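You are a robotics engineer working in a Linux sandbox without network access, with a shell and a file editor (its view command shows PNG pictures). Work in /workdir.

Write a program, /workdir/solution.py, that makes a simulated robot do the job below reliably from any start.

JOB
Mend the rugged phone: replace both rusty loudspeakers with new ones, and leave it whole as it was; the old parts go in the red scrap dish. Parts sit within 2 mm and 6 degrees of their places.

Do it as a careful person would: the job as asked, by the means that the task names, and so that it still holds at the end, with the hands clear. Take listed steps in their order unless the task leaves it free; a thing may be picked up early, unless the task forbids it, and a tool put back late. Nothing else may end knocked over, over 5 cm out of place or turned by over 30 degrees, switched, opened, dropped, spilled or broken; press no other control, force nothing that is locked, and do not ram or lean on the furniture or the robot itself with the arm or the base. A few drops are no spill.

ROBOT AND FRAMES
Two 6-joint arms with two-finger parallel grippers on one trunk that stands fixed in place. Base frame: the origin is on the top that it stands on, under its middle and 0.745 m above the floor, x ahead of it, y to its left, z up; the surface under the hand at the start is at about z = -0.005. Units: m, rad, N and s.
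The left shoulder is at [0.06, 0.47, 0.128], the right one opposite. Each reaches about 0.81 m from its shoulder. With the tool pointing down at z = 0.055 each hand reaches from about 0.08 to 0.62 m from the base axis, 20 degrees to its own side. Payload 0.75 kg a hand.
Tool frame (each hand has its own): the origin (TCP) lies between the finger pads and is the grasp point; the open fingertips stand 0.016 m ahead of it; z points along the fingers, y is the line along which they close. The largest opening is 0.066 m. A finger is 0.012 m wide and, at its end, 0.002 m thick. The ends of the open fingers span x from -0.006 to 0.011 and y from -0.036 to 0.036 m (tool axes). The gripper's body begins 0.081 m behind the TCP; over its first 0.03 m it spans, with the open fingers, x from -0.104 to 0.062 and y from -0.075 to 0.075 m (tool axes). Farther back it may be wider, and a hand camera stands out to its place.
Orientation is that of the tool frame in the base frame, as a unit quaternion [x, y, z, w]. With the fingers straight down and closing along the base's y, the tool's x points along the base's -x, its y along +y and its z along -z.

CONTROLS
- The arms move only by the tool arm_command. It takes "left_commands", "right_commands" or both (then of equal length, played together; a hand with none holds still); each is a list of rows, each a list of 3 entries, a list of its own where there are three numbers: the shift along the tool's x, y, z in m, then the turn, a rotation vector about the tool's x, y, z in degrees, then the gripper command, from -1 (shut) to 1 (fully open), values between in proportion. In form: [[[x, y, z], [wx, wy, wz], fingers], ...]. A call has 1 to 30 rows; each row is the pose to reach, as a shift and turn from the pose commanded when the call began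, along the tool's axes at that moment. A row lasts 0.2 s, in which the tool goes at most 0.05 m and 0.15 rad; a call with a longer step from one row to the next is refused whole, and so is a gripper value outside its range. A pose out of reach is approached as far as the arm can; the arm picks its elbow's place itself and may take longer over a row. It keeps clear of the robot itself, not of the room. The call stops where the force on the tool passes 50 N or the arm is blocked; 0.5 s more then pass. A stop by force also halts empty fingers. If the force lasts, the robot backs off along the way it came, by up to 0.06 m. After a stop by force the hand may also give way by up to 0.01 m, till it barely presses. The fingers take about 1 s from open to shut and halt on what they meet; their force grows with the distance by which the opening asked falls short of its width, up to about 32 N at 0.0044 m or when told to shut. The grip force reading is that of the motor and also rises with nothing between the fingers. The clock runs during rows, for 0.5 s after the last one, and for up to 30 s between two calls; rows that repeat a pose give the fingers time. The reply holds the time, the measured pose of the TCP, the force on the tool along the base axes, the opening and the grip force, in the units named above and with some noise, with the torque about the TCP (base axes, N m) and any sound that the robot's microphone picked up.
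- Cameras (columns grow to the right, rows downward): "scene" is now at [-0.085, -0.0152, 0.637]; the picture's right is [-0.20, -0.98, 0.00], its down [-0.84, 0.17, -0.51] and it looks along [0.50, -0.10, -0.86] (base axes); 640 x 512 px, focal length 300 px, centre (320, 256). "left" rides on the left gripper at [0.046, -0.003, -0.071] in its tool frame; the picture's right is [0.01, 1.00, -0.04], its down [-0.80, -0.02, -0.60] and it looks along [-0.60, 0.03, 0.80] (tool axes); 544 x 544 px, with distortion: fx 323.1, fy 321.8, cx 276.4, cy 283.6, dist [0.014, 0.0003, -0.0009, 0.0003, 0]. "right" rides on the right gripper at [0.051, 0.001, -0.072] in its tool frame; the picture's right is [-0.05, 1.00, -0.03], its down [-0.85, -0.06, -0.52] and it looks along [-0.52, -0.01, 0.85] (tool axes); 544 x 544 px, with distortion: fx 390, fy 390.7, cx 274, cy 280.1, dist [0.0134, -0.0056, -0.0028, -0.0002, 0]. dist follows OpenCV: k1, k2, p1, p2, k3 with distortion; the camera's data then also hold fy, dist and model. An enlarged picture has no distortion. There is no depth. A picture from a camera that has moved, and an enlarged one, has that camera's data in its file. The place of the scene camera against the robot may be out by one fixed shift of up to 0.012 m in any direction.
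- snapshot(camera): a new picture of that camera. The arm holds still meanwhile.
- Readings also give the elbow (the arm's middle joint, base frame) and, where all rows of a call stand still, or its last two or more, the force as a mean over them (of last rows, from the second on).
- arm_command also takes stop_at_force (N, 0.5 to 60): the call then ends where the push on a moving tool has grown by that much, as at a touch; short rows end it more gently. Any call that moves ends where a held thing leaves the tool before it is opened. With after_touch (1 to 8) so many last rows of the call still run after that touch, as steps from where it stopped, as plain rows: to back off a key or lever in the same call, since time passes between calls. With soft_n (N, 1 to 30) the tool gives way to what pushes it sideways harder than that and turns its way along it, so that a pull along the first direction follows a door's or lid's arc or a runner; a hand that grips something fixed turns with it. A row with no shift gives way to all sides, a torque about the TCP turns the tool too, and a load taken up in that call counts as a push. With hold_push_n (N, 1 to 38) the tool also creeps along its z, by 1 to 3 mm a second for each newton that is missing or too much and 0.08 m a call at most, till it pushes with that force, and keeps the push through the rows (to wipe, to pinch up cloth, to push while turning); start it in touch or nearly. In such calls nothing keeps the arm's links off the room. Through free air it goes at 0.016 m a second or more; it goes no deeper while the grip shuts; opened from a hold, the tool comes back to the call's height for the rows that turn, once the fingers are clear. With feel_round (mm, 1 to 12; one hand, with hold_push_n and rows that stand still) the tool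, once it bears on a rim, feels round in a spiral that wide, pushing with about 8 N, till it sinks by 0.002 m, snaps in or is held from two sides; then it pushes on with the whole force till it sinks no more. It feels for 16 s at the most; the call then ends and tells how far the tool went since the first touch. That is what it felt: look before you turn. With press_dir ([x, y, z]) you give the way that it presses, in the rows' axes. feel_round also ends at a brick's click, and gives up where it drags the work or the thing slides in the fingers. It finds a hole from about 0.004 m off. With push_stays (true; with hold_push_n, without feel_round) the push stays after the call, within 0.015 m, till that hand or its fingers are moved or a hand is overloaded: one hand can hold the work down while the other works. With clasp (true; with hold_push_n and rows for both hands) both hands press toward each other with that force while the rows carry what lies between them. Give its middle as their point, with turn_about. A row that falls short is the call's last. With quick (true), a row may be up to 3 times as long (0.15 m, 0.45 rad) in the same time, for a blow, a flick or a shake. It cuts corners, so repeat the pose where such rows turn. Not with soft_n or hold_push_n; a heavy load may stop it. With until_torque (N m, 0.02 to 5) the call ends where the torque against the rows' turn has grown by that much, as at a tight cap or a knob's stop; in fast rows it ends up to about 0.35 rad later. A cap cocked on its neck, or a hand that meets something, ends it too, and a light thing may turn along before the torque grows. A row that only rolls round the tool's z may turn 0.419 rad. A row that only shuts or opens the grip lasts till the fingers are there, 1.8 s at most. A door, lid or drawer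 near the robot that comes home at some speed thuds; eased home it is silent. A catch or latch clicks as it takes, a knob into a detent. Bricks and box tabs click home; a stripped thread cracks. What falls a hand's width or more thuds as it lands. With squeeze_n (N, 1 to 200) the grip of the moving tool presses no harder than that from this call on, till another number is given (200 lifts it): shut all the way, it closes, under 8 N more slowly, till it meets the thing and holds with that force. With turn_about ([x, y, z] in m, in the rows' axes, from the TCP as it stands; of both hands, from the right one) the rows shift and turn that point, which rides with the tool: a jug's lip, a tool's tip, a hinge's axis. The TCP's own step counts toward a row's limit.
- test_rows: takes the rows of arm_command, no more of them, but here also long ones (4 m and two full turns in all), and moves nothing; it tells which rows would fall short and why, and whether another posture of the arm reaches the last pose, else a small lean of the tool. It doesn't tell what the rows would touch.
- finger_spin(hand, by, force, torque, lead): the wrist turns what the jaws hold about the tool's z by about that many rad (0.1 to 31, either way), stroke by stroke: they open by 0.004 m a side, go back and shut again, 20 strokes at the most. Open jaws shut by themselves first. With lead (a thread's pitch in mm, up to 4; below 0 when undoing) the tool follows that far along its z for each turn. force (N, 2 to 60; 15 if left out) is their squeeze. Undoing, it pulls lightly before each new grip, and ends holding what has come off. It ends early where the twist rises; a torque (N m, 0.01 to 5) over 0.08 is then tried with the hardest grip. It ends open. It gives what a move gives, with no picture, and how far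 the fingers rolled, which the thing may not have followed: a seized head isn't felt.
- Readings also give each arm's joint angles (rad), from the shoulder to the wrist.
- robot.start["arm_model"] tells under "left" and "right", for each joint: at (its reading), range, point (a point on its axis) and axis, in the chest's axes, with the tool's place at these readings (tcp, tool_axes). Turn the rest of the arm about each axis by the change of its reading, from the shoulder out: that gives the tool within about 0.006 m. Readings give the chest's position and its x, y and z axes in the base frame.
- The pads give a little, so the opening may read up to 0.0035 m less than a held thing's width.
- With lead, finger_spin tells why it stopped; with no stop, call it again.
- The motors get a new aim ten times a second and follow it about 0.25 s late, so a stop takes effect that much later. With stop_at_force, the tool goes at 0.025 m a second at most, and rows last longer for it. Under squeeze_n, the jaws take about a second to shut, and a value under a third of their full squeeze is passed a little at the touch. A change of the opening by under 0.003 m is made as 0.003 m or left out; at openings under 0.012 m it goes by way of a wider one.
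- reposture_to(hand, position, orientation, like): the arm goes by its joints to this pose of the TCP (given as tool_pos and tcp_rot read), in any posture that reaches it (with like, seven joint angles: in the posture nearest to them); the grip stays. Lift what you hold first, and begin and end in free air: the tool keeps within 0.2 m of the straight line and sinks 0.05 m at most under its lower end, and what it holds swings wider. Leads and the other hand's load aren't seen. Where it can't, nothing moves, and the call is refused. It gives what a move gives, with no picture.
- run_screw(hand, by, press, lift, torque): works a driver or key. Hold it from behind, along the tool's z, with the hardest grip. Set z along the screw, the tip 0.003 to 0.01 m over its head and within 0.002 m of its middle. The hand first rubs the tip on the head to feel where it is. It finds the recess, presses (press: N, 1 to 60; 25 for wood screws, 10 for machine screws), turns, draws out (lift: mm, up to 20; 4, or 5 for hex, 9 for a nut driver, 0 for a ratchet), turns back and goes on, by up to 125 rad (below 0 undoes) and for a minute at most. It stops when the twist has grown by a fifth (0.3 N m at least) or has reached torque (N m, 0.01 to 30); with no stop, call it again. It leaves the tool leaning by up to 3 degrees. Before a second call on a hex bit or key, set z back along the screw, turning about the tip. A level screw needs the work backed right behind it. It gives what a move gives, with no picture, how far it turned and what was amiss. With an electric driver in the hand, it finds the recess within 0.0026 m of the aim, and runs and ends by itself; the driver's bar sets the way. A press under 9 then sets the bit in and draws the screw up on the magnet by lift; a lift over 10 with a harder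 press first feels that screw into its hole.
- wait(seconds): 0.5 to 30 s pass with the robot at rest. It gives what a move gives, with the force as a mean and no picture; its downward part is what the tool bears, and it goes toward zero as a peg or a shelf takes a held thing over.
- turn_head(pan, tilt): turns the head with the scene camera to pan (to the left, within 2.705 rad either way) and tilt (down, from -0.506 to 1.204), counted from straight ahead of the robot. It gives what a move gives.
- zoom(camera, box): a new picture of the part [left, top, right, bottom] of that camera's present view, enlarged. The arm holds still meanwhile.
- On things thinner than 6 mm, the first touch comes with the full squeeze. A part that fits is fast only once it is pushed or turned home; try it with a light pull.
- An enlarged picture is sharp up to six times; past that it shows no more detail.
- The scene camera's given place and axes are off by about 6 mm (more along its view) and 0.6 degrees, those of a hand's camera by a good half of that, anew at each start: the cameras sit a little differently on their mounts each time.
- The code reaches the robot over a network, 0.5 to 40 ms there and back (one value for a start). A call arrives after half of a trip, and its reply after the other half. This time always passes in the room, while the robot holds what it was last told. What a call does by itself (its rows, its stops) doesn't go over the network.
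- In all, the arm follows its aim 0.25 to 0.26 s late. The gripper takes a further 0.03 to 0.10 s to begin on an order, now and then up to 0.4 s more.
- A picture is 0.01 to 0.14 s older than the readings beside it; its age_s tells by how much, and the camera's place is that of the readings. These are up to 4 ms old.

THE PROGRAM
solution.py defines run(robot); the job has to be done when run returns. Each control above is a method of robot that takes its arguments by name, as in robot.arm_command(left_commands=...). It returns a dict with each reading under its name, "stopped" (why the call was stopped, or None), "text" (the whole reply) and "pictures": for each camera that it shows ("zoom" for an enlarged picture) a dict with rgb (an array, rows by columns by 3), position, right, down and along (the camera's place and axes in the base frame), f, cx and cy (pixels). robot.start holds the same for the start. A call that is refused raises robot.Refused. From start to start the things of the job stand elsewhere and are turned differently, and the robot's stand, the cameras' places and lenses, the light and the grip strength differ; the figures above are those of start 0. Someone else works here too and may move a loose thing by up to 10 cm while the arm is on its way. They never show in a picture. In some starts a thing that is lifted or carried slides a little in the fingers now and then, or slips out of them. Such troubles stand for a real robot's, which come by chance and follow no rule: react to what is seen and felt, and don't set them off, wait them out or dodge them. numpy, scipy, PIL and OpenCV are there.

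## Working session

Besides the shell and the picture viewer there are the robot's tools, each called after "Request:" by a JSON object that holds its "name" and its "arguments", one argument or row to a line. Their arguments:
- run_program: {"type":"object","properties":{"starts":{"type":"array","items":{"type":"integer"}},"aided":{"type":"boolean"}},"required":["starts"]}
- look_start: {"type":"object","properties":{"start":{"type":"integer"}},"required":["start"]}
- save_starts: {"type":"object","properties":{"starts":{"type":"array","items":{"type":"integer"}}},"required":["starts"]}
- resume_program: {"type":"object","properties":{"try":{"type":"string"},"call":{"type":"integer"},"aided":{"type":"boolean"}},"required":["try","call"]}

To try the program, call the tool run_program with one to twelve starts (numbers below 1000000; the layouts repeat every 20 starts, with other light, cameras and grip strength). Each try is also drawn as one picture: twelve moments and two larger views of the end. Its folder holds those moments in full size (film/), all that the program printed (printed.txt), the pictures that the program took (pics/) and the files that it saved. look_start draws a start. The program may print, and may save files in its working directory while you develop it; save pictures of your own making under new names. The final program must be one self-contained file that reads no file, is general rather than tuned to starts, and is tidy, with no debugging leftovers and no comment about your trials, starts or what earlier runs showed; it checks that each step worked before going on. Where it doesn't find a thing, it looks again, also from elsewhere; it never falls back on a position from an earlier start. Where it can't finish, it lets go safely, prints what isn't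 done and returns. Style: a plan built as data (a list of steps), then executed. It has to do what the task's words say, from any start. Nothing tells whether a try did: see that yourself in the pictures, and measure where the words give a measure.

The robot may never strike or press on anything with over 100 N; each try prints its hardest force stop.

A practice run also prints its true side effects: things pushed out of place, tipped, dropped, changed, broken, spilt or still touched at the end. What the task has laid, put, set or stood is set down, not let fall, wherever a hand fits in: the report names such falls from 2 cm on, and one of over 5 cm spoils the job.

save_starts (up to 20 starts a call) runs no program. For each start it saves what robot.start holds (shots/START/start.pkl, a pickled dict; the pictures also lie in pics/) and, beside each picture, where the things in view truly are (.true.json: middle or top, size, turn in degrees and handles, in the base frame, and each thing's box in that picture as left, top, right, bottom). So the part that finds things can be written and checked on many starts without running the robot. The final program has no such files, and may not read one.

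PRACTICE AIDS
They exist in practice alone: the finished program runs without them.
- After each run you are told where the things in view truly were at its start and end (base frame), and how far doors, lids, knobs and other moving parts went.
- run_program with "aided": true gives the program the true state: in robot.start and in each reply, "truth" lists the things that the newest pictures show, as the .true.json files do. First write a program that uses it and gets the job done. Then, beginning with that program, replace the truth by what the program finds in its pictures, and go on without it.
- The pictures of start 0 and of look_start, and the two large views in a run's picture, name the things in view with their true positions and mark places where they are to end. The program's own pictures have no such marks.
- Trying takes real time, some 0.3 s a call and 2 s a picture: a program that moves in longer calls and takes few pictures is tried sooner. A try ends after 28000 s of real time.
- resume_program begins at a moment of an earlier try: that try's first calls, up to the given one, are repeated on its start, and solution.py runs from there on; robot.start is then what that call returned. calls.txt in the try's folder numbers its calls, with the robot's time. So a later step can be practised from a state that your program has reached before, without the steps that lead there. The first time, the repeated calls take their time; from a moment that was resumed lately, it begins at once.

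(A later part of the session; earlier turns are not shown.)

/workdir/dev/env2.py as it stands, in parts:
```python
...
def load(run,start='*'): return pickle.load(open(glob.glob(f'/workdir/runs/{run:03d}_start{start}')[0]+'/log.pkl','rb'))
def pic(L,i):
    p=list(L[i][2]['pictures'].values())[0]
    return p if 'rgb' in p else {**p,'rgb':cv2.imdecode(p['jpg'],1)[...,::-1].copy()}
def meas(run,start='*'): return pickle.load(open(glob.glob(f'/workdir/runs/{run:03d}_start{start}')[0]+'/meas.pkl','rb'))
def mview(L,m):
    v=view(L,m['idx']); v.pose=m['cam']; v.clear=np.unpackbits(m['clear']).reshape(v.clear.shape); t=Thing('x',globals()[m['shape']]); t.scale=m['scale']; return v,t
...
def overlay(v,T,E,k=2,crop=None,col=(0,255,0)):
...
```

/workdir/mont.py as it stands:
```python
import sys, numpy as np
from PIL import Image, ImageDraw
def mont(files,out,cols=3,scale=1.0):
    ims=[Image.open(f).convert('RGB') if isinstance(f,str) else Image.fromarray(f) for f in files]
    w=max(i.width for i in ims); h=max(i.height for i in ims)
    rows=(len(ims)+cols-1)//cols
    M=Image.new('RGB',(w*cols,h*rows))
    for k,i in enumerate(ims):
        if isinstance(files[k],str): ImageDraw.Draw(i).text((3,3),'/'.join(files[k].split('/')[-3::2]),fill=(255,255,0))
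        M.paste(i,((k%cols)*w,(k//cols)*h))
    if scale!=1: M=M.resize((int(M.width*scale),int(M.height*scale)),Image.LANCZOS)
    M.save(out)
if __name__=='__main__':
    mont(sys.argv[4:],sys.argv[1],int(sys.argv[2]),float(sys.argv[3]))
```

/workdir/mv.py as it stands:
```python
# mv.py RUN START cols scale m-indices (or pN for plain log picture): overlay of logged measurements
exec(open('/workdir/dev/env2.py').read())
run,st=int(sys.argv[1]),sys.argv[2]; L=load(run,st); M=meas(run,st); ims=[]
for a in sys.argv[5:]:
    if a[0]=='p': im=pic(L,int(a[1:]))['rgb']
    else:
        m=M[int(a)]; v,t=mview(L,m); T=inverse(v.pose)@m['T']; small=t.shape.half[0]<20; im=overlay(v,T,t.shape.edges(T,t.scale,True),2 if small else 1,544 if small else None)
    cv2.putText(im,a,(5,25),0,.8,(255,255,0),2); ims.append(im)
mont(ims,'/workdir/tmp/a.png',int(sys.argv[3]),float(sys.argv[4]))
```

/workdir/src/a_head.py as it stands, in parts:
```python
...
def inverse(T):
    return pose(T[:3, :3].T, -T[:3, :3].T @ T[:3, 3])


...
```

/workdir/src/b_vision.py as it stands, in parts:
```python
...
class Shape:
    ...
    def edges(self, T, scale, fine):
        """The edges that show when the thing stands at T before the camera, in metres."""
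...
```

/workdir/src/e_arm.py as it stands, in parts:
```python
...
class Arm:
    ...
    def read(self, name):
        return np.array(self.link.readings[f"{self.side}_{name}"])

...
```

```bash
cd /workdir && ./tr 32 1 'scrap' | head -70
```

```text
95 == scrap 1
97 m26 scene OPEN_PHONE 0.89 [3.2 -11.1 16.4 0.3 -0.3 0.1]
98 m27 scene DISH 0.91 [0.4 -0.4 -0.4 4.5 -1.1 0 ]
99 m28 scene RUSTY 1.0 [3.8 -12.9 18.1 0.1 0 0 ]
100 m29 scene RUSTY 1.0 [-3.8 13.6 19.5 0.1 0 0.1]
100 - pick_up right rusty loudspeaker 
102 m30 right RUSTY 1.0 [3.9 -13.9 3. 0.3 1.6 -2.7]
105 m31 right RUSTY 1.0 [0.4 1.6 -1.1 -0.3 -0.8 -0.1]
106 settle 0 [0 0 0.3] [0.1 0.1 0 ]
107 m32 right RUSTY 1.0 [-0.3 0.7 0 0.1 -0.3 0 ]
120 settle 12 [-0.3 -0.5 -0.9] [-0.1 0.2 0.1]
122 m33 right RUSTY 1.0 [-0.2 0.5 0 0.1 0 -0.1]
126 settle 4 [-0.2 -0.4 0.4] [-0.1 0.1 0 ]
127 m34 right RUSTY 0.97 [0.1 0.2 0.1 -0.1 -0.1 0 ]
129 SETBACK the fingers missed the rusty loudspeaker
131 == scrap 1
135 m35 scene OPEN_PHONE 0.89 [3.6 -12. 17.1 0.3 -0.3 0 ]
136 m36 scene DISH 0.93 [0.3 -0.4 -0.7 4.5 -1.1 0 ]
137 m37 scene RUSTY 1.0 [1.9 -3.6 10.4 -0.3 0 3. ]
138 m38 scene RUSTY 1.0 [-3.3 14.1 19.6 0.2 0 0.1]
138 - pick_up right rusty loudspeaker 
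141 m39 right RUSTY 1.0 [3.8 -13.9 0.3 0.2 1.4 -2.9]
144 m40 right RUSTY 1.0 [0.6 2.1 -1.1 -0.2 -1. 0.1]
145 settle 0 [0.7 -1.6 -0.4] [0 0 0.4]
146 m41 right RUSTY 1.0 [-0.6 0.4 0.1 0 -0.3 0 ]
153 settle 6 [0.3 -0.3 -0.4] [ 0.2 0.1 -0.1]
154 m42 right RUSTY 0.97 [0.1 0.6 -0.1 0.1 0 -0.1]
156 SETBACK the fingers missed the rusty loudspeaker
158 == scrap 1
162 m43 scene OPEN_PHONE 0.89 [3.4 -11.7 16.9 0.2 -0.3 0.1]
163 m44 scene DISH 0.91 [-0.3 0.5 0.7 4.5 -1.1 0 ]
164 m45 scene RUSTY 1.0 [1.8 -3.6 10.4 -0.2 0 3. ]
165 m46 scene RUSTY 1.0 [-3.4 14.4 19.8 0.1 0 0 ]
165 - pick_up right rusty loudspeaker 
168 m47 right RUSTY 1.0 [3.8 -13.7 0.3 0.2 1.2 -2.7]
171 m48 right RUSTY 1.0 [0.5 1.4 -0.8 -0.3 -1. -0.1]
173 settle 1 [0.6 -1. 1.2] [0 0.1 0.2]
174 m49 right RUSTY 1.0 [-0.3 1. 0.2 0.1 -0.1 -0.1]
181 settle 6 [-0.1 -0.4 -0.3] [-0.2 0 0.1]
182 m50 right RUSTY 0.97 [0.2 0.4 -0.4 0 -0.2 -0.1]
184 SETBACK the fingers missed the rusty loudspeaker
186 == scrap 1
190 m51 scene OPEN_PHONE 0.89 [3.3 -11.7 16.9 0.2 -0.3 0.1]
191 m52 scene DISH 0.93 [0.3 -0.4 -0.6 4.5 -1.1 0.1]
192 m53 scene RUSTY 1.0 [1.3 -3.1 9.9 -0.2 0 3.1]
193 m54 scene RUSTY 1.0 [-3.5 14. 19.6 0.1 0.1 0 ]
193 - pick_up right rusty loudspeaker 
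196 m55 right RUSTY 1.0 [3.7 -13.8 0.7 0.4 1.4 -3. ]
199 m56 right RUSTY 1.0 [0.5 1.7 -1.3 -0.4 -1. 0.1]
200 settle 0 [1.3 -0.9 -0.4] [0.1 0 0.2]
201 m57 right RUSTY 1.0 [-0.4 0.8 0.2 0.2 -0.3 -0.2]
214 settle 12 [0.1 0 -1.9] [ 0.2 0.1 0 ]
216 m58 right RUSTY 0.97 [0.1 0.3 -0.1 0 0 0 ]
228 settle 12 [-0.1 1.2 1.8] [-0.2 -0.3 0 ]
230 m59 right RUSTY 1.0 [0 0 0.1 0 0 0 ]
231 settle 1 [-0.4 0.2 0.3] [-0.1 -0.2 0.1]
232 m60 right RUSTY 0.97 [0.3 -0.2 -0.5 0 -0.1 -0.1]
234 SETBACK the fingers missed the rusty loudspeaker
236 == scrap 1
240 m61 scene OPEN_PHONE 0.89 [3. -11.2 16.3 0.2 -0.3 0 ]
241 m62 scene DISH 0.91 [-0.3 0.4 0.5 4.4 -1.1 0 ]
242 m63 scene RUSTY 1.0 [1. -2. 9.3 -0.1 0 3.1]
243 m64 scene RUSTY 1.0 [-3.5 14.6 20.2 0.1 0.1 0.1]
243 - pick_up right rusty loudspeaker 
246 m65 right RUSTY 1.0 [3.6 -14. 0.9 0.2 1.7 -2.8]
249 m66 right RUSTY 1.0 [0.8 1.7 -1.1 -0.3 -1.5 -0.1]
250 settle 0 [0.3 -1.4 -0.9] [0 0.2 0 ]
251 m67 right RUSTY 1.0 [-0.4 0.9 0 0.1 -0.1 -0.1]
254 settle 2 [-0.2 -0.3 -0.2] [0.1 0.2 -0.1]
255 m68 right RUSTY 0.97 [-0.1 0.5 0 0.1 0 0.1]
```

```bash
cd /workdir && ./tr 32 3 'scrap' | grep -v settle | head -120 | cut -c1-130
```

```text
54 == scrap 1
56 m18 scene OPEN_PHONE 0.92 [-0.1 -1.9 3.4 -0.5 0.1 0 ]
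57 m19 scene DISH 0.95 [0.1 -0.1 0.2 0.9 -0.4 0 ]
58 m20 scene RUSTY 1.0 [0.1 -2.9 5.4 -0.7 0.1 -0.1]
59 m21 scene RUSTY 1.0 [0.2 2.3 4.2 0.6 0 -0.1]
59 - pick_up left rusty loudspeaker 
61 m22 left RUSTY 1.0 [-3.2 -7.5 -5.3 -1.9 -2.1 5.8]
64 m23 left RUSTY 1.0 [-0.9 2.8 0.4 -1.6 -0.7 0.1]
66 m24 left RUSTY 0.97 [0.5 1.2 0.7 -0.2 -0.4 0.1]
71 m25 left RUSTY 0.83 [0 0.6 0 0.3 0 0 ]
72 grasp w 0.027 of 28.3 hold [0.1 -0.4 0.3 0.2 0.1 0 ] lean 0 q [ 1. 0.2 2. 0.1 0.9 -0.2]
74 m26 left RUSTY 0.8 [-0.3 -0.3 -0.1 0.2 0.6 0.1]
74 - lay_down left 
86 lower 39.4/1 37.3/2 35.4/2 33.3/2 31.3/2 29.2/2 26.9/2 26.8/6 26.8/8
89 == scrap 1
93 m27 scene OPEN_PHONE 0.91 [-0.1 -2.4 3.4 -0.6 0.1 0.3]
94 m28 scene DISH 0.95 [0 0.1 -0.1 0.8 -0.4 0 ]
95 m29 scene RUSTY 1.0 [5.1 0.5 -1.1 -0.7 0 -6.1]
96 m30 scene RUSTY 1.0 [0.3 3. 4.5 0.6 0.1 0.2]
96 - pick_up right rusty loudspeaker 
100 m31 right RUSTY 1.0 [-10.2 5.9 2.1 0.4 0.3 0.2]
103 m32 right RUSTY 1.0 [-0.2 -1.2 0 -0.2 0.7 0.1]
106 m33 right RUSTY 1.0 [-0.3 -0.7 -0.2 0.1 0.1 0.2]
121 m34 right RUSTY 1.0 [0 -0.1 -0.2 0.1 0.3 0 ]
123 m35 right RUSTY 1.0 [0.1 -0.1 0.1 -0.1 0.2 0.1]
124 grasp w 0.027 of 28.3 hold [0.3 -0.3 0.3 0.2 0.3 0.1] lean 0 q [ 1.3 0.6 1.3 0 1.2 -0.3]
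126 m36 right RUSTY 1.0 [0 0.4 0.1 0.2 -0.1 0 ]
128 !! [] stopped in row 6 (right hand): the held thing left the tool; the commanded pose is now the measured one
128 SETBACK stopped in row 6 (right hand): the held thing left the tool; the commanded pose is now the measured one
130 == scrap 1
133 m37 scene OPEN_PHONE 0.92 [-0.1 -1.9 3.4 -0.6 0.2 0 ]
134 m38 scene DISH 0.93 [-0.3 0.3 -2.5 0.9 -0.4 0 ]
135 m39 scene RUSTY 0.24 [-1.5 2.5 0.5 0 -0.1 -5.1]
136 m40 scene RUSTY 0.2 [-0.2 -3.4 -2.8 0.1 0 -4.2]
136 m41 scene RUSTY 0.0 [0 0 0 0 0 0.]
136 m42 scene RUSTY 0.0 [0 0 0 0 0 0.]
136 m43 scene RUSTY 0.0 [0 0 0 0 0 0.]
137 m44 scene RUSTY 0.2 [-2.1 -5.3 3.4 -0.4 -3.1 -4.6]
137 m45 scene RUSTY 0.2 [-1.3 6.9 4. -0.1 -3.1 -4.1]
137 m46 scene RUSTY 0.32 [-4.3 7.3 0.5 0.3 -1.5 -1.1]
137 m47 scene RUSTY 0.24 [1.2 -14.7 -0.1 -0.7 -0.7 19.7]
138 m48 scene RUSTY 1.0 [0 4.1 6.3 -2.1 0 -0.2]
139 m49 scene RUSTY 0.96 [-0.7 0.7 0.8 0 0 -0.6]
139 m50 scene RUSTY 0.0 [0 0 0 0 0 0.]
139 m51 scene RUSTY 0.0 [0 0 0 0 0 0.]
139 m52 scene RUSTY 0.0 [0 0 0 0 0 0.]
140 m53 scene RUSTY 1.0 [0.6 5. 8.4 -1.9 0.2 -0.2]
141 m54 scene RUSTY 0.96 [-0.2 0.4 1.1 0 0 -0.7]
141 m55 scene RUSTY 0.28 [-3.8 -0.8 -2.8 0.4 0 -5.2]
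141 m56 scene RUSTY 0.28 [-3.6 -0.7 -3. 0.3 0 -4.6]
141 m57 scene RUSTY 0.44 [-3.2 -5.8 -2.5 -0.5 0 4.7]
142 m58 scene RUSTY 0.2 [0.2 -4.9 0 0 0 5.4]
143 m59 scene RUSTY 0.0 [0 0 0 0 0 -0.]
143 m60 scene RUSTY 0.0 [0 0 0 0 0 -0.]
143 m61 scene RUSTY 0.0 [0 0 0 0 0 0.]
143 m62 scene RUSTY 0.0 [0 0 0 0 0 -0.]
144 m63 scene RUSTY 0.0 [0 0 0 0 0 -0.]
144 m64 scene RUSTY 0.0 [0 0 0 0 0 0.]
144 m65 scene RUSTY 0.0 [0 0 0 0 0 0.]
144 m66 scene RUSTY 0.0 [0 0 0 0 0 0.]
145 m67 scene RUSTY 0.0 [0 0 0 0 0 0.]
145 m68 scene RUSTY 0.0 [0 0.5 -0.3 0 -0.1 -2.1]
145 m69 scene RUSTY 0.0 [0 0 0 0 0 -0.]
145 m70 scene RUSTY 0.46 [7.1 -1.5 -6.2 -0.9 -1.8 3.9]
146 m71 scene RUSTY 0.24 [-0.4 0.8 -0.9 -0.1 0 4. ]
147 m72 scene RUSTY 0.0 [0 0 0 0 0 0.]
147 m73 scene RUSTY 0.28 [-3.4 -0.4 -3. 0.3 0 -3.7]
147 m74 scene RUSTY 0.32 [0.1 -0.7 2.3 0.6 1. -8.3]
147 m75 scene RUSTY 0.0 [0 0 0 0 0 -0.]
147 SETBACK the rusty loudspeaker is nowhere to be seen
147 == scrap 1
149 m76 scene OPEN_PHONE 0.91 [-0.1 -2. 3.4 -0.6 0.2 0 ]
150 m77 scene DISH 0.95 [0.3 -0.4 0.7 0.8 -0.4 0 ]
151 m78 scene RUSTY 0.24 [-1.6 2.5 0.1 0 -0.1 -5.2]
152 m79 scene RUSTY 0.2 [-0.2 -3.4 -2.8 0.1 0 -4.2]
152 m80 scene RUSTY 0.0 [0 0 0 0 0 -0.]
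152 m81 scene RUSTY 0.0 [0 0 0 0 0 0.]
152 m82 scene RUSTY 0.0 [0 0 0 0 0 0.]
153 m83 scene RUSTY 0.2 [-2. -5.4 3.3 0.2 -3.1 -3.5]
153 m84 scene RUSTY 0.2 [-1.3 6.9 4. -0.1 -3.1 -4.1]
153 m85 scene RUSTY 0.24 [0.1 -2.5 -0.5 -0.6 0.3 19.4]
153 m86 scene RUSTY 0.28 [-1. 6.8 -3.8 -0.5 2.7 -3.5]
154 m87 scene RUSTY 1.0 [0 4. 6.2 -2.1 0 -0.1]
155 m88 scene RUSTY 0.96 [-0.8 0.6 0.7 0 0 -0.7]
155 m89 scene RUSTY 0.0 [0 0 0 0 0 0.]
155 m90 scene RUSTY 0.0 [0 0 0 0 0 0.]
155 m91 scene RUSTY 0.0 [0 0 0 0 0 0.]
156 m92 scene RUSTY 1.0 [0.6 5. 8.6 -1.9 0.2 -0.2]
157 m93 scene RUSTY 0.96 [-0.2 0.5 1.2 0 0 -0.6]
157 m94 scene RUSTY 0.28 [-3.9 -2.2 -2.8 0.3 0 -4.4]
157 m95 scene RUSTY 0.28 [-3.3 1.1 -3.1 0.3 0 -4.4]
157 m96 scene RUSTY 0.44 [-3.3 -5.9 -2.5 -0.6 0 4.6]
158 m97 scene RUSTY 0.2 [0.3 -5.1 0 0 0 5.3]
159 m98 scene RUSTY 0.0 [0 0 0 0 0 -0.]
159 m99 scene RUSTY 0.0 [0 0 0 0 0 -0.]
159 m100 scene RUSTY 0.0 [0 0 0 0 0 -0.]
159 m101 scene RUSTY 0.0 [0 0 0 0 0 -0.]
160 m102 scene RUSTY 0.0 [0 0 0 0 0 -0.]
160 m103 scene RUSTY 0.0 [0 0 0 0 0 -0.]
160 m104 scene RUSTY 0.0 [0 0 0 0 0 -0.]
160 m105 scene RUSTY 0.0 [0 0 0 0 0 0.]
161 m106 scene RUSTY 0.0 [0 0 0 0 0 0.]
161 m107 scene RUSTY 0.0 [0.9 0.2 -0.4 0 -0.1 -2.2]
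161 m108 scene RUSTY 0.0 [0 0 0 0 0 -0.]
161 m109 scene RUSTY 0.42 [4.6 -5.3 2.2 0.9 -1.1 4.5]
162 m110 scene RUSTY 0.24 [-0.6 0.5 -0.3 -0.1 0 4. ]
163 m111 scene RUSTY 0.0 [0 0 0 0 0 0.]
163 m112 scene RUSTY 0.0 [0 0 0 0 0 -0.]
163 m113 scene RUSTY 0.28 [-3.4 -0.5 -3. 0.3 0 -3.7]
163 m114 scene RUSTY 0.0 [0 0 0 0 0 0.]
163 SETBACK the rusty loudspeaker is nowhere to be seen
163 == scrap 1
165 m115 scene OPEN_PHONE 0.92 [-0.1 -1.9 3.4 -0.6 0.2 0 ]
166 m116 scene DISH 0.95 [0 0.1 -0.1 0.8 -0.4 0 ]
167 m117 scene RUSTY 0.24 [-1.7 2.3 -0.2 0 -0.1 -5.1]
168 m118 scene RUSTY 0.2 [-0.2 -3.4 -2.9 0.1 0 -4.2]
168 m119 scene RUSTY 0.0 [0 0 0 0 0 0.]
168 m120 scene RUSTY 0.0 [0 0 0 0 0 0.]
168 m121 scene RUSTY 0.0 [0 0 0 0 0 0.]
169 m122 scene RUSTY 0.2 [3.7 -4.5 -4.9 -0.4 -3. -4.5]
```

```bash
cd /workdir && cat > tmp/slip.py <<'E'
exec(open('/workdir/dev/env2.py').read())
run=int(sys.argv[1])
for st in sys.argv[2:]:
    L=load(run,st)
    for i,(c,kw,r) in enumerate(L):
        if r.get('stopped'):
            side='left' if 'left_commands' in kw else 'right'
            print('==',st,i,r['stopped'][:60])
            for j in range(i-5,i+2):
                c2,k2,r2=L[j]
                if side+'_tool_pos' in r2:
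                    rows=k2.get(side+'_commands',[])
                    print(j,c2,round(r2['t'],1),np.array(r2[side+'_tool_pos'])*1e3,'w',r2[side+'_width'],'f',r2[side+'_finger_force'],r2[side+'_ft_force'],len(rows),[l for l in r2['text'].split('\n') if l.startswith('heard')])
            rows=kw[side+'_commands']; print(np.array([list(np.array(a[0])*1e3)+a[1] for a in rows]))
E
python3 tmp/slip.py 32 3 5 | cut -c1-150
```

```text
== 3 128 stopped in row 6 (right hand): the held thing left the tool;
124 arm_command 113.9 [197.1  20.   23.9] w 0.027 f 33.2 [1.9, 4.7, 0.0] 1 []
125 arm_command 115.5 [196.7  19.1  36. ] w 0.027 f 33.2 [0.1, 0.7, -3.4] 5 []
127 arm_command 116.9 [197.1  19.8  70.8] w 0.027 f 33.3 [0.9, 2.2, -2.9] 4 []
128 arm_command 119.1 [ 271.  -107.1   69.6] w 0.0 f 23.0 [-1.0, -0.3, 0.1] 7 []
129 arm_command 120.0 [ 271.5 -106.3   72.5] w 0.0 f 22.4 [0.5, 1.7, -1.6] 2 []
[[ 29.1  -13.6    4.8   -0.4    1.2    6.82]
 [ 54.2  -25.4    5.5   -0.46   1.66  12.95]
 [ 79.5  -37.2    6.2   -0.4    1.89  19.31]
 [104.9  -49.     6.7   -0.29   1.89  25.9 ]
 [130.3  -60.7    7.1   -0.11   1.72  32.72]
 [155.8  -72.4    7.4    0.17   1.32  39.76]
 [155.8  -72.4    7.4    0.17   1.32  39.76]]
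== 5 76 stopped in row 6 (right hand): the held thing left the tool;
71 arm_command 64.5 [360.1  93.2  43.2] w 0.04 f 0.1 [-1.5, -3.5, 1.1] 2 []
72 arm_command 65.2 [360.4  91.9  42.2] w 0.04 f 0.1 [-3.3, -3.5, -1.2] 1 []
73 arm_command 65.9 [361.3  93.   43. ] w 0.04 f 0.0 [-1.2, -2.4, -1.7] 1 []
75 arm_command 67.1 [361.   93.   43.2] w 0.0295 f 32.5 [-1.7, -3.4, -0.5] 1 []
76 arm_command 69.1 [361.7  92.6  58.2] w 0.0 f 26.0 [-0.4, -1.1, -0.2] 6 []
77 arm_command 70.0 [362.   93.9  64.1] w 0.0 f 26.1 [0.8, 0.6, -2.7] 2 []
[[ -9.8   -1.2  -12.3    0.4   -1.09   0.  ]
 [-10.9   -1.2  -14.5    0.4   -1.09   0.  ]
 [-12.1   -1.2  -16.6    0.4   -1.09   0.  ]
 [-13.2   -1.2  -18.7    0.4   -1.09   0.  ]
 [-14.4   -1.2  -20.8    0.4   -1.09   0.  ]
 [-14.4   -1.2  -20.8    0.4   -1.09   0.  ]]
== 5 198 stopped in row 6 (right hand): the held thing left the tool;
194 arm_command 176.1 [ 280.5 -154.7   29.2] w 0.0294 f 33.6 [0.1, 0.2, 0.1] 1 []
195 arm_command 177.8 [ 280.9 -154.3   40.4] w 0.0294 f 33.3 [0.0, 0.9, -3.2] 6 []
197 arm_command 179.0 [ 281.1 -153.9   56.2] w 0.0294 f 32.5 [-0.1, -0.3, -3.2] 3 []
198 arm_command 181.1 [199.9 -58.6  57.7] w 0.0 f 25.8 [0.5, -0.9, -0.6] 6 []
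199 arm_command 182.0 [199.8 -58.3  58.3] w 0.0 f 26.0 [0.5, 1.4, -3.1] 2 []
[[-12.8   24.7    7.5   -0.52   1.2   -2.06]
 [-25.5   46.2    7.    -0.63   1.32  -4.01]
 [-38.2   67.7    6.5   -0.69   1.32  -5.79]
 [-50.9   89.1    6.    -0.74   1.2   -7.39]
 [-63.5  110.6    5.4   -0.8    0.97  -8.82]
 [-63.5  110.6    5.4   -0.8    0.97  -8.82]]
== 5 305 stopped in row 4 (right hand): the held thing left the tool;
301 arm_command 271.9 [ 212.7 -135.1   29.8] w 0.0294 f 33.3 [0.4, 0.5, -0.4] 1 []
302 arm_command 273.4 [ 212.9 -134.5   42.1] w 0.0294 f 32.8 [-0.3, -0.8, -3.4] 5 []
304 arm_command 274.6 [ 212.9 -135.1   57.6] w 0.0294 f 34.0 [-0.5, -0.1, -2.5] 3 []
305 arm_command 276.2 [ 213.2 -122.8   58.4] w 0.0 f 25.9 [-0.6, -0.1, -0.3] 18 []
306 arm_command 277.1 [ 213.  -123.2   59.5] w 0.0 f 25.7 [0.0, 0.4, -3.3] 2 []
[[ -3.4    3.5    6.6   -0.17   1.03   5.73]
 [ -7.6    4.5    6.6   -0.11   1.09  11.63]
 [-11.6    5.6    6.5   -0.06   1.15  17.48]
 [-15.7    6.6    6.4    0.     1.15  23.32]
 [-19.7    7.7    6.4    0.06   1.15  29.22]
 [-23.7    8.8    6.3    0.17   1.2   35.12]
 [-27.6    9.9    6.3    0.23   1.2   41.02]
 [-31.6   11.     6.2    0.29   1.2   46.87]
 [-35.4   12.2    6.1    0.4    1.2   52.77]
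 [-39.3   13.4    6.     0.46   1.2   58.67]
 [-43.1   14.6    6.     0.52   1.15  64.57]
 [-46.9   15.9    5.9    0.57   1.15  70.47]
 [-50.7   17.2    5.8    0.69   1.09  76.32]
 [-54.5   18.6    5.7    0.74   1.09  82.22]
 [-58.3   20.     5.7    0.8    1.03  88.12]
 [-62.1   21.4    5.6    0.86   0.97  94.02]
 [-65.9   22.9    5.5    0.92   0.92  99.92]
 [-65.9   22.9    5.5    0.92   0.92  99.92]]
== 5 376 stopped in row 4 (left hand): the held thing left the tool; 
371 arm_command 339.6 [195.6 -57.7  37.6] w 0.0294 f 33.3 [0.4, -2.1, -2.8] 6 []
373 arm_command 341.1 [196.1 -58.9  71.5] w 0.0294 f 33.3 [-0.4, -0.8, -3.5] 4 []
374 arm_command 345.6 [342.1  36.6  73.2] w 0.0294 f 32.5 [1.7, -4.5, -1.8] 20 []
376 arm_command 347.7 [330.2  28.2  62.5] w 0.0 f 22.7 [-3.1, 2.6, -0.8] 4 []
377 arm_command 348.6 [330.4  27.6  65. ] w 0.0 f 22.9 [0.5, -1.5, -2.7] 2 []
[[ -5.2   -4.1   14.     0.74   1.66  -0.57]
 [ -8.    -6.4   18.4    0.86   2.46  -1.26]
 [-10.8   -8.6   22.8    0.97   3.27  -2.01]
 [-10.8   -8.6   22.8    0.97   3.27  -2.01]]
```

```bash
cd /workdir && python3 - <<'E'
exec(open('/workdir/dev/env2.py').read())
L=load(32,1)
for i in (127,128,155,183,233):
    r=L[i][2]; print(i,L[i][0],r.get('right_width'),r.get('right_finger_force'),r.get('right_tool_pos'),r.get('right_ft_force'))
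E
./tr 32 1 | grep -E "resize|calib|grasp|pull|pin|SETB"; ./tr 32 4 | grep -E "resize|calib|grasp|pull|pin|SETB|!!"; python3 mv.py 32 1 3 1 34 42 33
```

```text
127 snapshot None None None None
128 arm_command 0.0327 33.2 [0.3648, 0.061, 0.0533] [-4.6, -5.9, 2.1]
155 arm_command 0.0327 33.2 [0.3644, 0.0599, 0.0533] [-2.2, -2.8, 0.4]
183 arm_command 0.0327 32.8 [0.3647, 0.0608, 0.0527] [-4.4, -4.3, -0.2]
233 arm_command 0.0327 33.0 [0.3644, 0.0602, 0.0519] [-4.2, -6.7, 2.5]
3 calibrate True [-4.1 -13.9 94. ]
5 calibrate True [1.8 -11.1 95.8]
8 resize 0.994
19 resize 0.9935
32 grasp w 0.0551 of 57.5 hold [0.8 0.8 0.1 -0.2 -0.1 -0.1] lean 30 q [ 1. 0.6 1.4 0.3 0.7 -0.5]
32 resize 0.9689
36 pull False 51.8/-6 51.9/-8 52.1/-10 51.8/2
36 - pin left 0
66 pull True 51.6/-5 51.6/-4 51.6/-6 51.6/-9 51.7/-9 51.7/-12 51.7/-11 51.9/-15 64.6/-9
129 SETBACK the fingers missed the rusty loudspeaker
156 SETBACK the fingers missed the rusty loudspeaker
184 SETBACK the fingers missed the rusty loudspeaker
234 SETBACK the fingers missed the rusty loudspeaker
257 SETBACK the fingers missed the rusty loudspeaker
257 ['scrap', 'fetch', 'pick_up', 'grasp', '_s']
3 calibrate True [-7.9 -16.1 105.6]
5 calibrate True [-4.8 -15.8 97.4]
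8 resize 1.0846
17 resize 1.0857
44 grasp w 0.0614 of 62.9 hold [0 0.6 -0.6 -0.1 -0.1 -0.2] lean 30 q [0.8 0.3 1.9 0.6 0.8 -1.4]
44 resize 1.0777
45 !! ['heard: pop'] 
45 pull True 50.3/-2
83 grasp w 0.031 of 32.3 hold [0.3 0.2 0.1 0.1 -0.2 0 ] lean 0 q [ 0.9 0.3 1.8 0 1.1 -0.9]
122 grasp w 0.031 of 32.3 hold [0 0 -0.4 0 0.2 0 ] lean 0 q [1.2 0.6 1.4 0 1.2 -0.2]
177 SETBACK the fingers missed the rusty loudspeaker
197 grasp w 0.031 of 32.3 hold [0.6 0.5 0.3 0.1 0.1 -0.1] lean 24 q [ 1.1 0.7 1.2 0.1 0.9 -0.2]
244 grasp w 0.031 of 32.3 hold [-0.1 0.9 -0.5 0 -0.1 0 ] lean 8 q [1.3 0.8 1. 0 1.2 -0.2]
334 grasp w 0.031 of 32.3 hold [0 -0.4 0.1 -0.2 -0.2 0.1] lean 0 q [1. 0.4 1.6 0 1.1 -0.3]
394 grasp w 0.031 of 32.3 hold [-0.3 0 -0.1 -0.1 -0.1 0.1] lean 0 q [1.2 0.7 1.2 0 1.3 1.2]
536 grasp w 0.0614 of 62.4 hold [-0.6 -0.2 -0.1 -0.2 0.1 -0.1] lean 0 q [0.8 0.1 2.2 0 0.9 1.5]
542 SETBACK the phone is not where it was
551 SETBACK the phone is not where it was
560 SETBACK the phone is not where it was
569 SETBACK the phone is not where it was
```

```bash
cd /workdir && python3 - <<'E'
exec(open('/workdir/dev/env2.py').read())
L=load(32,3)
for t in L[137][2]['truth']:
    if 'speaker' in t['name']: print(t)
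L5=load(32,5)
for i in range(len(L5)):
    if L5[i][0]=='snapshot' and L5[i][1]['camera']=='scene':
        print(i,[(t['name'][0],t['centre'],t['yaw'],t['tilt']) for t in L5[i][2]['truth'] if 'speaker' in t['name']])
mont([pic(L,135)['rgb'],pic(L,137)['rgb']],'tmp/b.png',2,1)
E
python3 mv.py 32 1 3 1 34 42 33
```

```text
{'name': 'new loudspeaker', 'centre': [0.288, -0.026, 0.013], 'size': [0.019, 0.028, 0.008], 'yaw': -81.0, 'tilt': 0, 'foot_top_z': [0.01, 0.017]}
{'name': 'new loudspeaker', 'centre': [0.221, -0.043, 0.013], 'size': [0.019, 0.028, 0.008], 'yaw': -72.0, 'tilt': 0, 'foot_top_z': [0.01, 0.017]}
{'name': 'rusty loudspeaker', 'centre': [0.209, -0.076, 0.007], 'size': [0.019, 0.028, 0.008], 'yaw': -74.0, 'tilt': 180, 'foot_top_z': [0.003, 0.01]}
{'name': 'rusty loudspeaker', 'centre': [0.266, 0.093, 0.03], 'size': [0.019, 0.028, 0.008], 'yaw': 110.0, 'tilt': 0, 'foot_top_z': [0.026, 0.034]}
6 [('n', [0.275, -0.153, 0.012], -111.0, 0), ('n', [0.207, -0.133, 0.012], -102.0, 0)]
16 [('n', [0.275, -0.153, 0.012], -111.0, 0), ('n', [0.207, -0.133, 0.012], -102.0, 0)]
54 [('n', [0.275, -0.153, 0.012], -111.0, 0), ('n', [0.207, -0.133, 0.012], -102.0, 0), ('r', [0.359, 0.103, 0.031], -109.0, 0), ('r', [0.337, 0.037, 0.031], 71.0, 0)]
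57 [('n', [0.275, -0.153, 0.012], -111.0, 0), ('n', [0.207, -0.133, 0.012], -102.0, 0), ('r', [0.359, 0.103, 0.031], -109.0, 0), ('r', [0.337, 0.037, 0.031], 71.0, 0)]
80 [('n', [0.275, -0.153, 0.012], -111.0, 0), ('n', [0.207, -0.133, 0.012], -102.0, 0), ('r', [0.359, 0.103, 0.031], -108.0, 0), ('r', [0.337, 0.037, 0.031], 71.0, 0)]
124 [('n', [0.275, -0.153, 0.012], -111.0, 0), ('n', [0.207, -0.133, 0.012], -102.0, 0), ('r', [0.197, -0.204, 0.01], 170.0, 0), ('r', [0.336, 0.037, 0.031], 72.0, 0)]
129 [('n', [0.275, -0.153, 0.012], -111.0, 0), ('n', [0.207, -0.133, 0.012], -102.0, 0), ('r', [0.197, -0.204, 0.01], 170.0, 0), ('r', [0.336, 0.037, 0.031], 72.0, 0)]
171 [('n', [0.275, -0.153, 0.012], -111.0, 0), ('n', [0.207, -0.133, 0.012], -102.0, 0), ('r', [0.197, -0.204, 0.01], 170.0, 0), ('r', [0.164, -0.196, 0.01], -10.0, 0)]
176 [('n', [0.275, -0.153, 0.012], -111.0, 0), ('n', [0.207, -0.133, 0.012], -102.0, 0), ('r', [0.197, -0.204, 0.01], 170.0, 0), ('r', [0.164, -0.196, 0.01], -10.0, 0)]
203 [('n', [0.201, -0.065, 0.005], -97.0, 0), ('n', [0.207, -0.133, 0.012], -102.0, 0), ('r', [0.197, -0.204, 0.01], 170.0, 0), ('r', [0.164, -0.196, 0.01], -10.0, 0)]
278 [('n', [0.358, 0.103, 0.031], -108.0, 0), ('n', [0.207, -0.133, 0.012], -102.0, 0), ('r', [0.197, -0.204, 0.01], 170.0, 0), ('r', [0.164, -0.196, 0.01], -10.0, 0)]
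281 [('n', [0.358, 0.103, 0.031], -108.0, 0), ('n', [0.207, -0.133, 0.012], -102.0, 0), ('r', [0.197, -0.204, 0.01], 170.0, 0), ('r', [0.164, -0.196, 0.01], -10.0, 0)]
310 [('n', [0.358, 0.103, 0.031], -108.0, 0), ('n', [0.205, -0.127, 0.012], -109.0, 0), ('r', [0.197, -0.204, 0.01], 170.0, 0), ('r', [0.164, -0.196, 0.01], -10.0, 0)]
347 [('n', [0.358, 0.103, 0.031], -108.0, 0), ('n', [0.195, -0.058, 0.005], 158.0, 0), ('r', [0.197, -0.204, 0.01], 170.0, 0), ('r', [0.164, -0.196, 0.01], -10.0, 0)]
382 [('n', [0.358, 0.103, 0.031], -108.0, 0), ('n', [0.337, 0.036, 0.032], 74.0, 9), ('r', [0.197, -0.204, 0.01], 170.0, 0), ('r', [0.164, -0.196, 0.01], -10.0, 0)]
```

View /workdir/tmp/b.png

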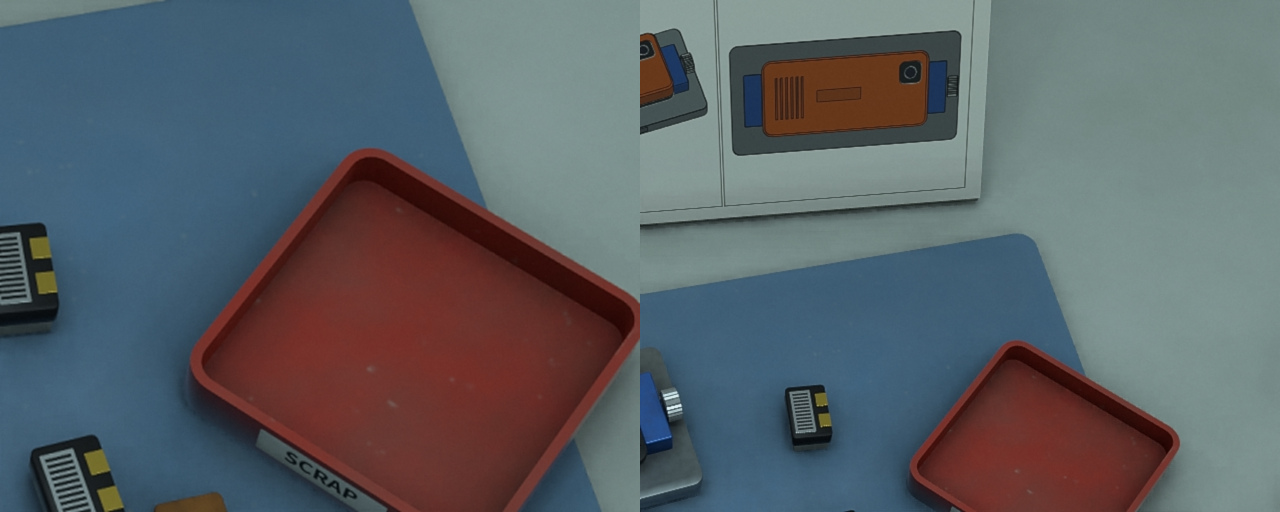

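View /workdir/tmp/a.png

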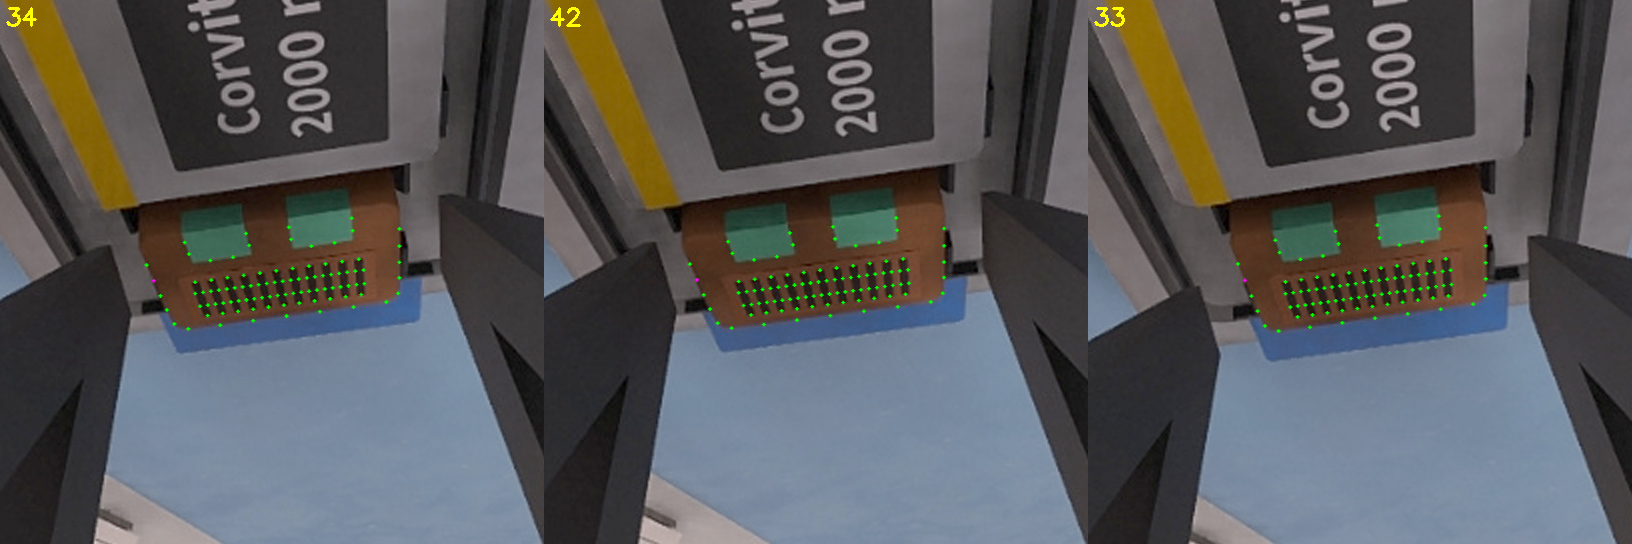

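```bash
cd /workdir
./tr 32 4 'close_phone' | head -24; ./tr 32 4 | grep -E "lower|seat_err|press " ; python3 - <<'E'
exec(open('/workdir/dev/env2.py').read())
M=meas(32,4); print([ (k,m['idx'],round(m['q'],2)) for k,m in enumerate(M) if m['idx']>540 and m['shape']=='OPEN_PHONE'])
E
```

```text
522 == close_phone
524 m151 scene OPEN_PHONE 0.86 [1.9 -3.2 5.5 0.7 0.2 0 ]
525 m152 scene COVER 1.0 [-1.2 -0.1 1.6 -0.4 -0.6 0 ]
525 - pick_up left cover 
528 m153 left COVER 1.0 [-14. 5.7 -1.6 1. 0.7 0.4]
530 m154 left COVER 1.0 [-1.1 -0.4 0.7 0 0.1 -0.2]
531 settle 0 [-0.6 -0.1 0.2] [0 0 -0.1]
532 m155 left COVER 1.0 [-0.4 0.2 -0.1 0 0 0 ]
534 settle 1 [0.5 -0.4 0.4] [-0.2 0.1 0.1]
535 m156 left COVER 1.0 [-0.5 -0.5 0.2 0 0.1 -0.2]
536 grasp w 0.0614 of 62.4 hold [-0.6 -0.2 -0.1 -0.2 0.1 -0.1] lean 0 q [0.8 0.1 2.2 0 0.9 1.5]
538 m157 left COVER 1.0 [0.1 -0.1 0.2 -0.1 0 0.2]
542 m158 left COVER 1.0 [0 0 0 0.1 0 0 ]
542 m159 left OPEN_PHONE 0.04 [1.3 0.5 0.1 0 0 0 ]
542 SETBACK the phone is not where it was
544 == close_phone
548 m160 scene OPEN_PHONE 0.87 [1.7 -2.9 0.9 0.7 0.2 0 ]
551 m161 left COVER 1.0 [0 0 0 0 0 0.]
551 m162 left OPEN_PHONE 0.0 [0 0 0 0 0 0.]
551 SETBACK the phone is not where it was
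553 == close_phone
557 m163 scene OPEN_PHONE 0.88 [1.8 -3.1 1.1 0.7 0.2 0 ]
560 m164 left COVER 1.0 [0 0 0 0 0 0.]
560 m165 left OPEN_PHONE 0.04 [2.3 0.8 0.1 0 0.1 0 ]
58 lower 38.4/2 36.4/2 34.0/3 31.9/1 30.0/2 28.8/3 28.5/8
98 lower 41.1/2 39.0/2 36.6/1 34.6/1 33.4/2 31.9/2 29.3/3 27.7/2 25.9/5 25.9/10
135 lower 40.9/2 38.7/1 36.5/2 34.6/3 32.4/2 31.2/4 31.2/8
211 lower 39.4/3 37.3/3 35.4/3 32.5/2 30.8/2 30.0/4 29.9/9
261 lower 56.8/3 56.7/6 56.6/9
262 seat_error [0.2 1.2 2.8 0.3 -0.2 0 ]
271 lower 56.7/2 56.4/5 56.3/9
272 seat_error [0.7 1.1 2.7 0.3 -0.3 -0.1]
286 lower 55.6/3 54.6/2 54.1/4 54.2/4 54.2/8
287 seat_error [0.3 0.1 0.4 -0.1 0.6 0.2]
299 lower 60.6/2 58.8/2 58.4/10 58.4/13
302 press 58.4/12 58.0/16 58.0/18
306 seat_error [-0.2 0.2 0.3 -0.3 0.6 0.1]
311 seat_error [-0.7 -0.1 0 0 0 0.4]
351 lower 44.2/2 42.8/2 40.6/2 39.0/2 36.6/3 34.7/3 33.1/2 29.3/2 28.3/2 26.7/2 25.7/4 25.7/8
412 lower 55.7/3 55.5/4 55.3/8
413 seat_error [-0.9 -0.9 2.8 -0.3 0.5 0.1]
422 lower 55.0/5 54.9/4 54.9/6 54.8/7
423 seat_error [-0.7 -1. 2.5 -0.1 0.4 -0.1]
439 lower 56.7/2 56.7/2 55.4/2 55.3/7
440 seat_error [-1.2 -1. 3.1 -0.1 0.3 0.2]
452 lower 56.5/3 54.8/2 54.5/2 54.3/6
453 seat_error [-0.1 -0.4 2. 0 0.3 -0.3]
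463 lower 56.0/2 54.3/1 52.9/2 52.9/4 52.9/6
464 seat_error [-0.7 -0.3 0 -0.1 4.9 0.1]
491 lower 55.1/2 53.3/2 52.8/5 52.9/9
492 seat_error [0.4 0.3 0.4 -0.1 -0.4 -0.1]
507 lower 63.3/2 62.3/2 59.9/3 57.4/3 56.7/7 56.7/11
511 press 56.7/11 56.7/14 56.7/16 56.7/21
515 seat_error [0.1 0.3 0.1 -0.4 0 0.1]
522 seat_error [-0.4 0.9 0 0 0 0.2]
[(159, 542, np.float64(0.04)), (160, 548, np.float64(0.87)), (162, 551, np.float64(0.0)), (163, 557, np.float64(0.88)), (165, 560, np.float64(0.04)), (166, 566, np.float64(0.88)), (168, 569, np.float64(0.04))]
```

```bash
cd /workdir && python3 - <<'E'
exec(open('/workdir/dev/env2.py').read())
L=load(32,4); L0=load(32,0); L2=load(32,2)
def lastheld(run,st):
    M=meas(run,st); k=[i for i,m in enumerate(M) if m['shape']=='OPEN_PHONE'][-1]; L=load(run,st); v,t=mview(L,M[k]); T=inverse(v.pose)@M[k]['T']; return overlay(v,T,t.shape.edges(T,t.scale,True),1)
mont([pic(L,542)['rgb'],pic(L,524)['rgb'],lastheld(32,0),lastheld(32,2)],'tmp/a.png',2,1)
E
./tr 32 4 '^39[0-9] grasp' | sed -n '1,75p' | grep -v 'm[0-9]* left NEW' | cut -c1-120;  ./tr 32 4 | awk '$1>=394 && $1<=492' | grep -v 'NEW' | cut -c1-120
```

```text
394 grasp w 0.031 of 32.3 hold [-0.3 0 -0.1 -0.1 -0.1 0.1] lean 0 q [1.2 0.7 1.2 0 1.3 1.2]
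399 m114 left OPEN_PHONE 0.97 [8.5 -12. 3.9 0.1 0.3 0.8]
399 - insert left 4.5
401 m116 left OPEN_PHONE 0.95 [0.3 0.1 0.8 0.1 -0.1 0 ]
404 settle 2 [-0.2 0.4 0.5] [-0.1 0.3 0.2]
405 m118 left OPEN_PHONE 0.95 [0.5 -0.2 -0.1 0 -0.1 -0.1]
408 settle 3 [0 0.1 0.7] [-0.2 0.1 -0.1]
409 m120 left OPEN_PHONE 0.95 [-0.5 -0.2 0 -0.1 0.1 0 ]
412 lower 55.7/3 55.5/4 55.3/8
413 m122 left OPEN_PHONE 0.94 [0.4 -0.2 0 0 0 0 ]
413 seat_error [-0.9 -0.9 2.8 -0.3 0.5 0.1]
417 settle 1 [0.1 -0.4 -1. ] [ 0.1 -0.2 0 ]
418 m124 left OPEN_PHONE 0.94 [0.1 -0.1 -0.1 0.1 0.1 0.1]
422 lower 55.0/5 54.9/4 54.9/6 54.8/7
423 m126 left OPEN_PHONE 0.95 [0 0.5 -0.1 0 -0.1 0 ]
423 seat_error [-0.7 -1. 2.5 -0.1 0.4 -0.1]
434 settle 8 [-0.1 0.4 -0.1] [0.1 0.1 -0.2]
435 m128 left OPEN_PHONE 0.95 [-0.2 -0.2 0.2 -0.1 0 0 ]
439 lower 56.7/2 56.7/2 55.4/2 55.3/7
440 m130 left OPEN_PHONE 0.95 [0.1 -0.4 -0.2 -0.1 0 0 ]
440 seat_error [-1.2 -1. 3.1 -0.1 0.3 0.2]
447 settle 4 [0 0.1 1. ] [0.2 0 0.3]
448 m132 left OPEN_PHONE 0.95 [0 0.5 0.4 0.1 0 0 ]
452 lower 56.5/3 54.8/2 54.5/2 54.3/6
453 m134 left OPEN_PHONE 0.95 [-0.1 -0.2 -0.2 0 0 0.1]
453 seat_error [-0.1 -0.4 2. 0 0.3 -0.3]
457 settle 1 [-0.1 0.3 -0.7] [0.3 -0.1 -0.1]
458 m136 left OPEN_PHONE 0.95 [0 0.3 -0.1 0 0 0 ]
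463 lower 56.0/2 54.3/1 52.9/2 52.9/4 52.9/6
464 m138 left OPEN_PHONE 0.96 [0.2 0.2 0.3 0.1 0 0 ]
464 seat_error [-0.7 -0.3 0 -0.1 4.9 0.1]
473 settle 6 [-0.1 0.2 0 ] [0 -0.1 0.2]
474 m140 left OPEN_PHONE 0.96 [0.1 0.3 0.5 0.1 0 -0.1]
486 settle 12 [-0.1 -0.1 -0.5] [0 -0.2 0.1]
487 m142 left OPEN_PHONE 0.95 [-0.2 -0.4 -0.4 -0.2 0 0.2]
491 lower 55.1/2 53.3/2 52.8/5 52.9/9
492 m144 left OPEN_PHONE 0.96 [0.1 -0.2 -0.1 0 0 -0.1]
492 seat_error [0.4 0.3 0.4 -0.1 -0.4 -0.1]
```

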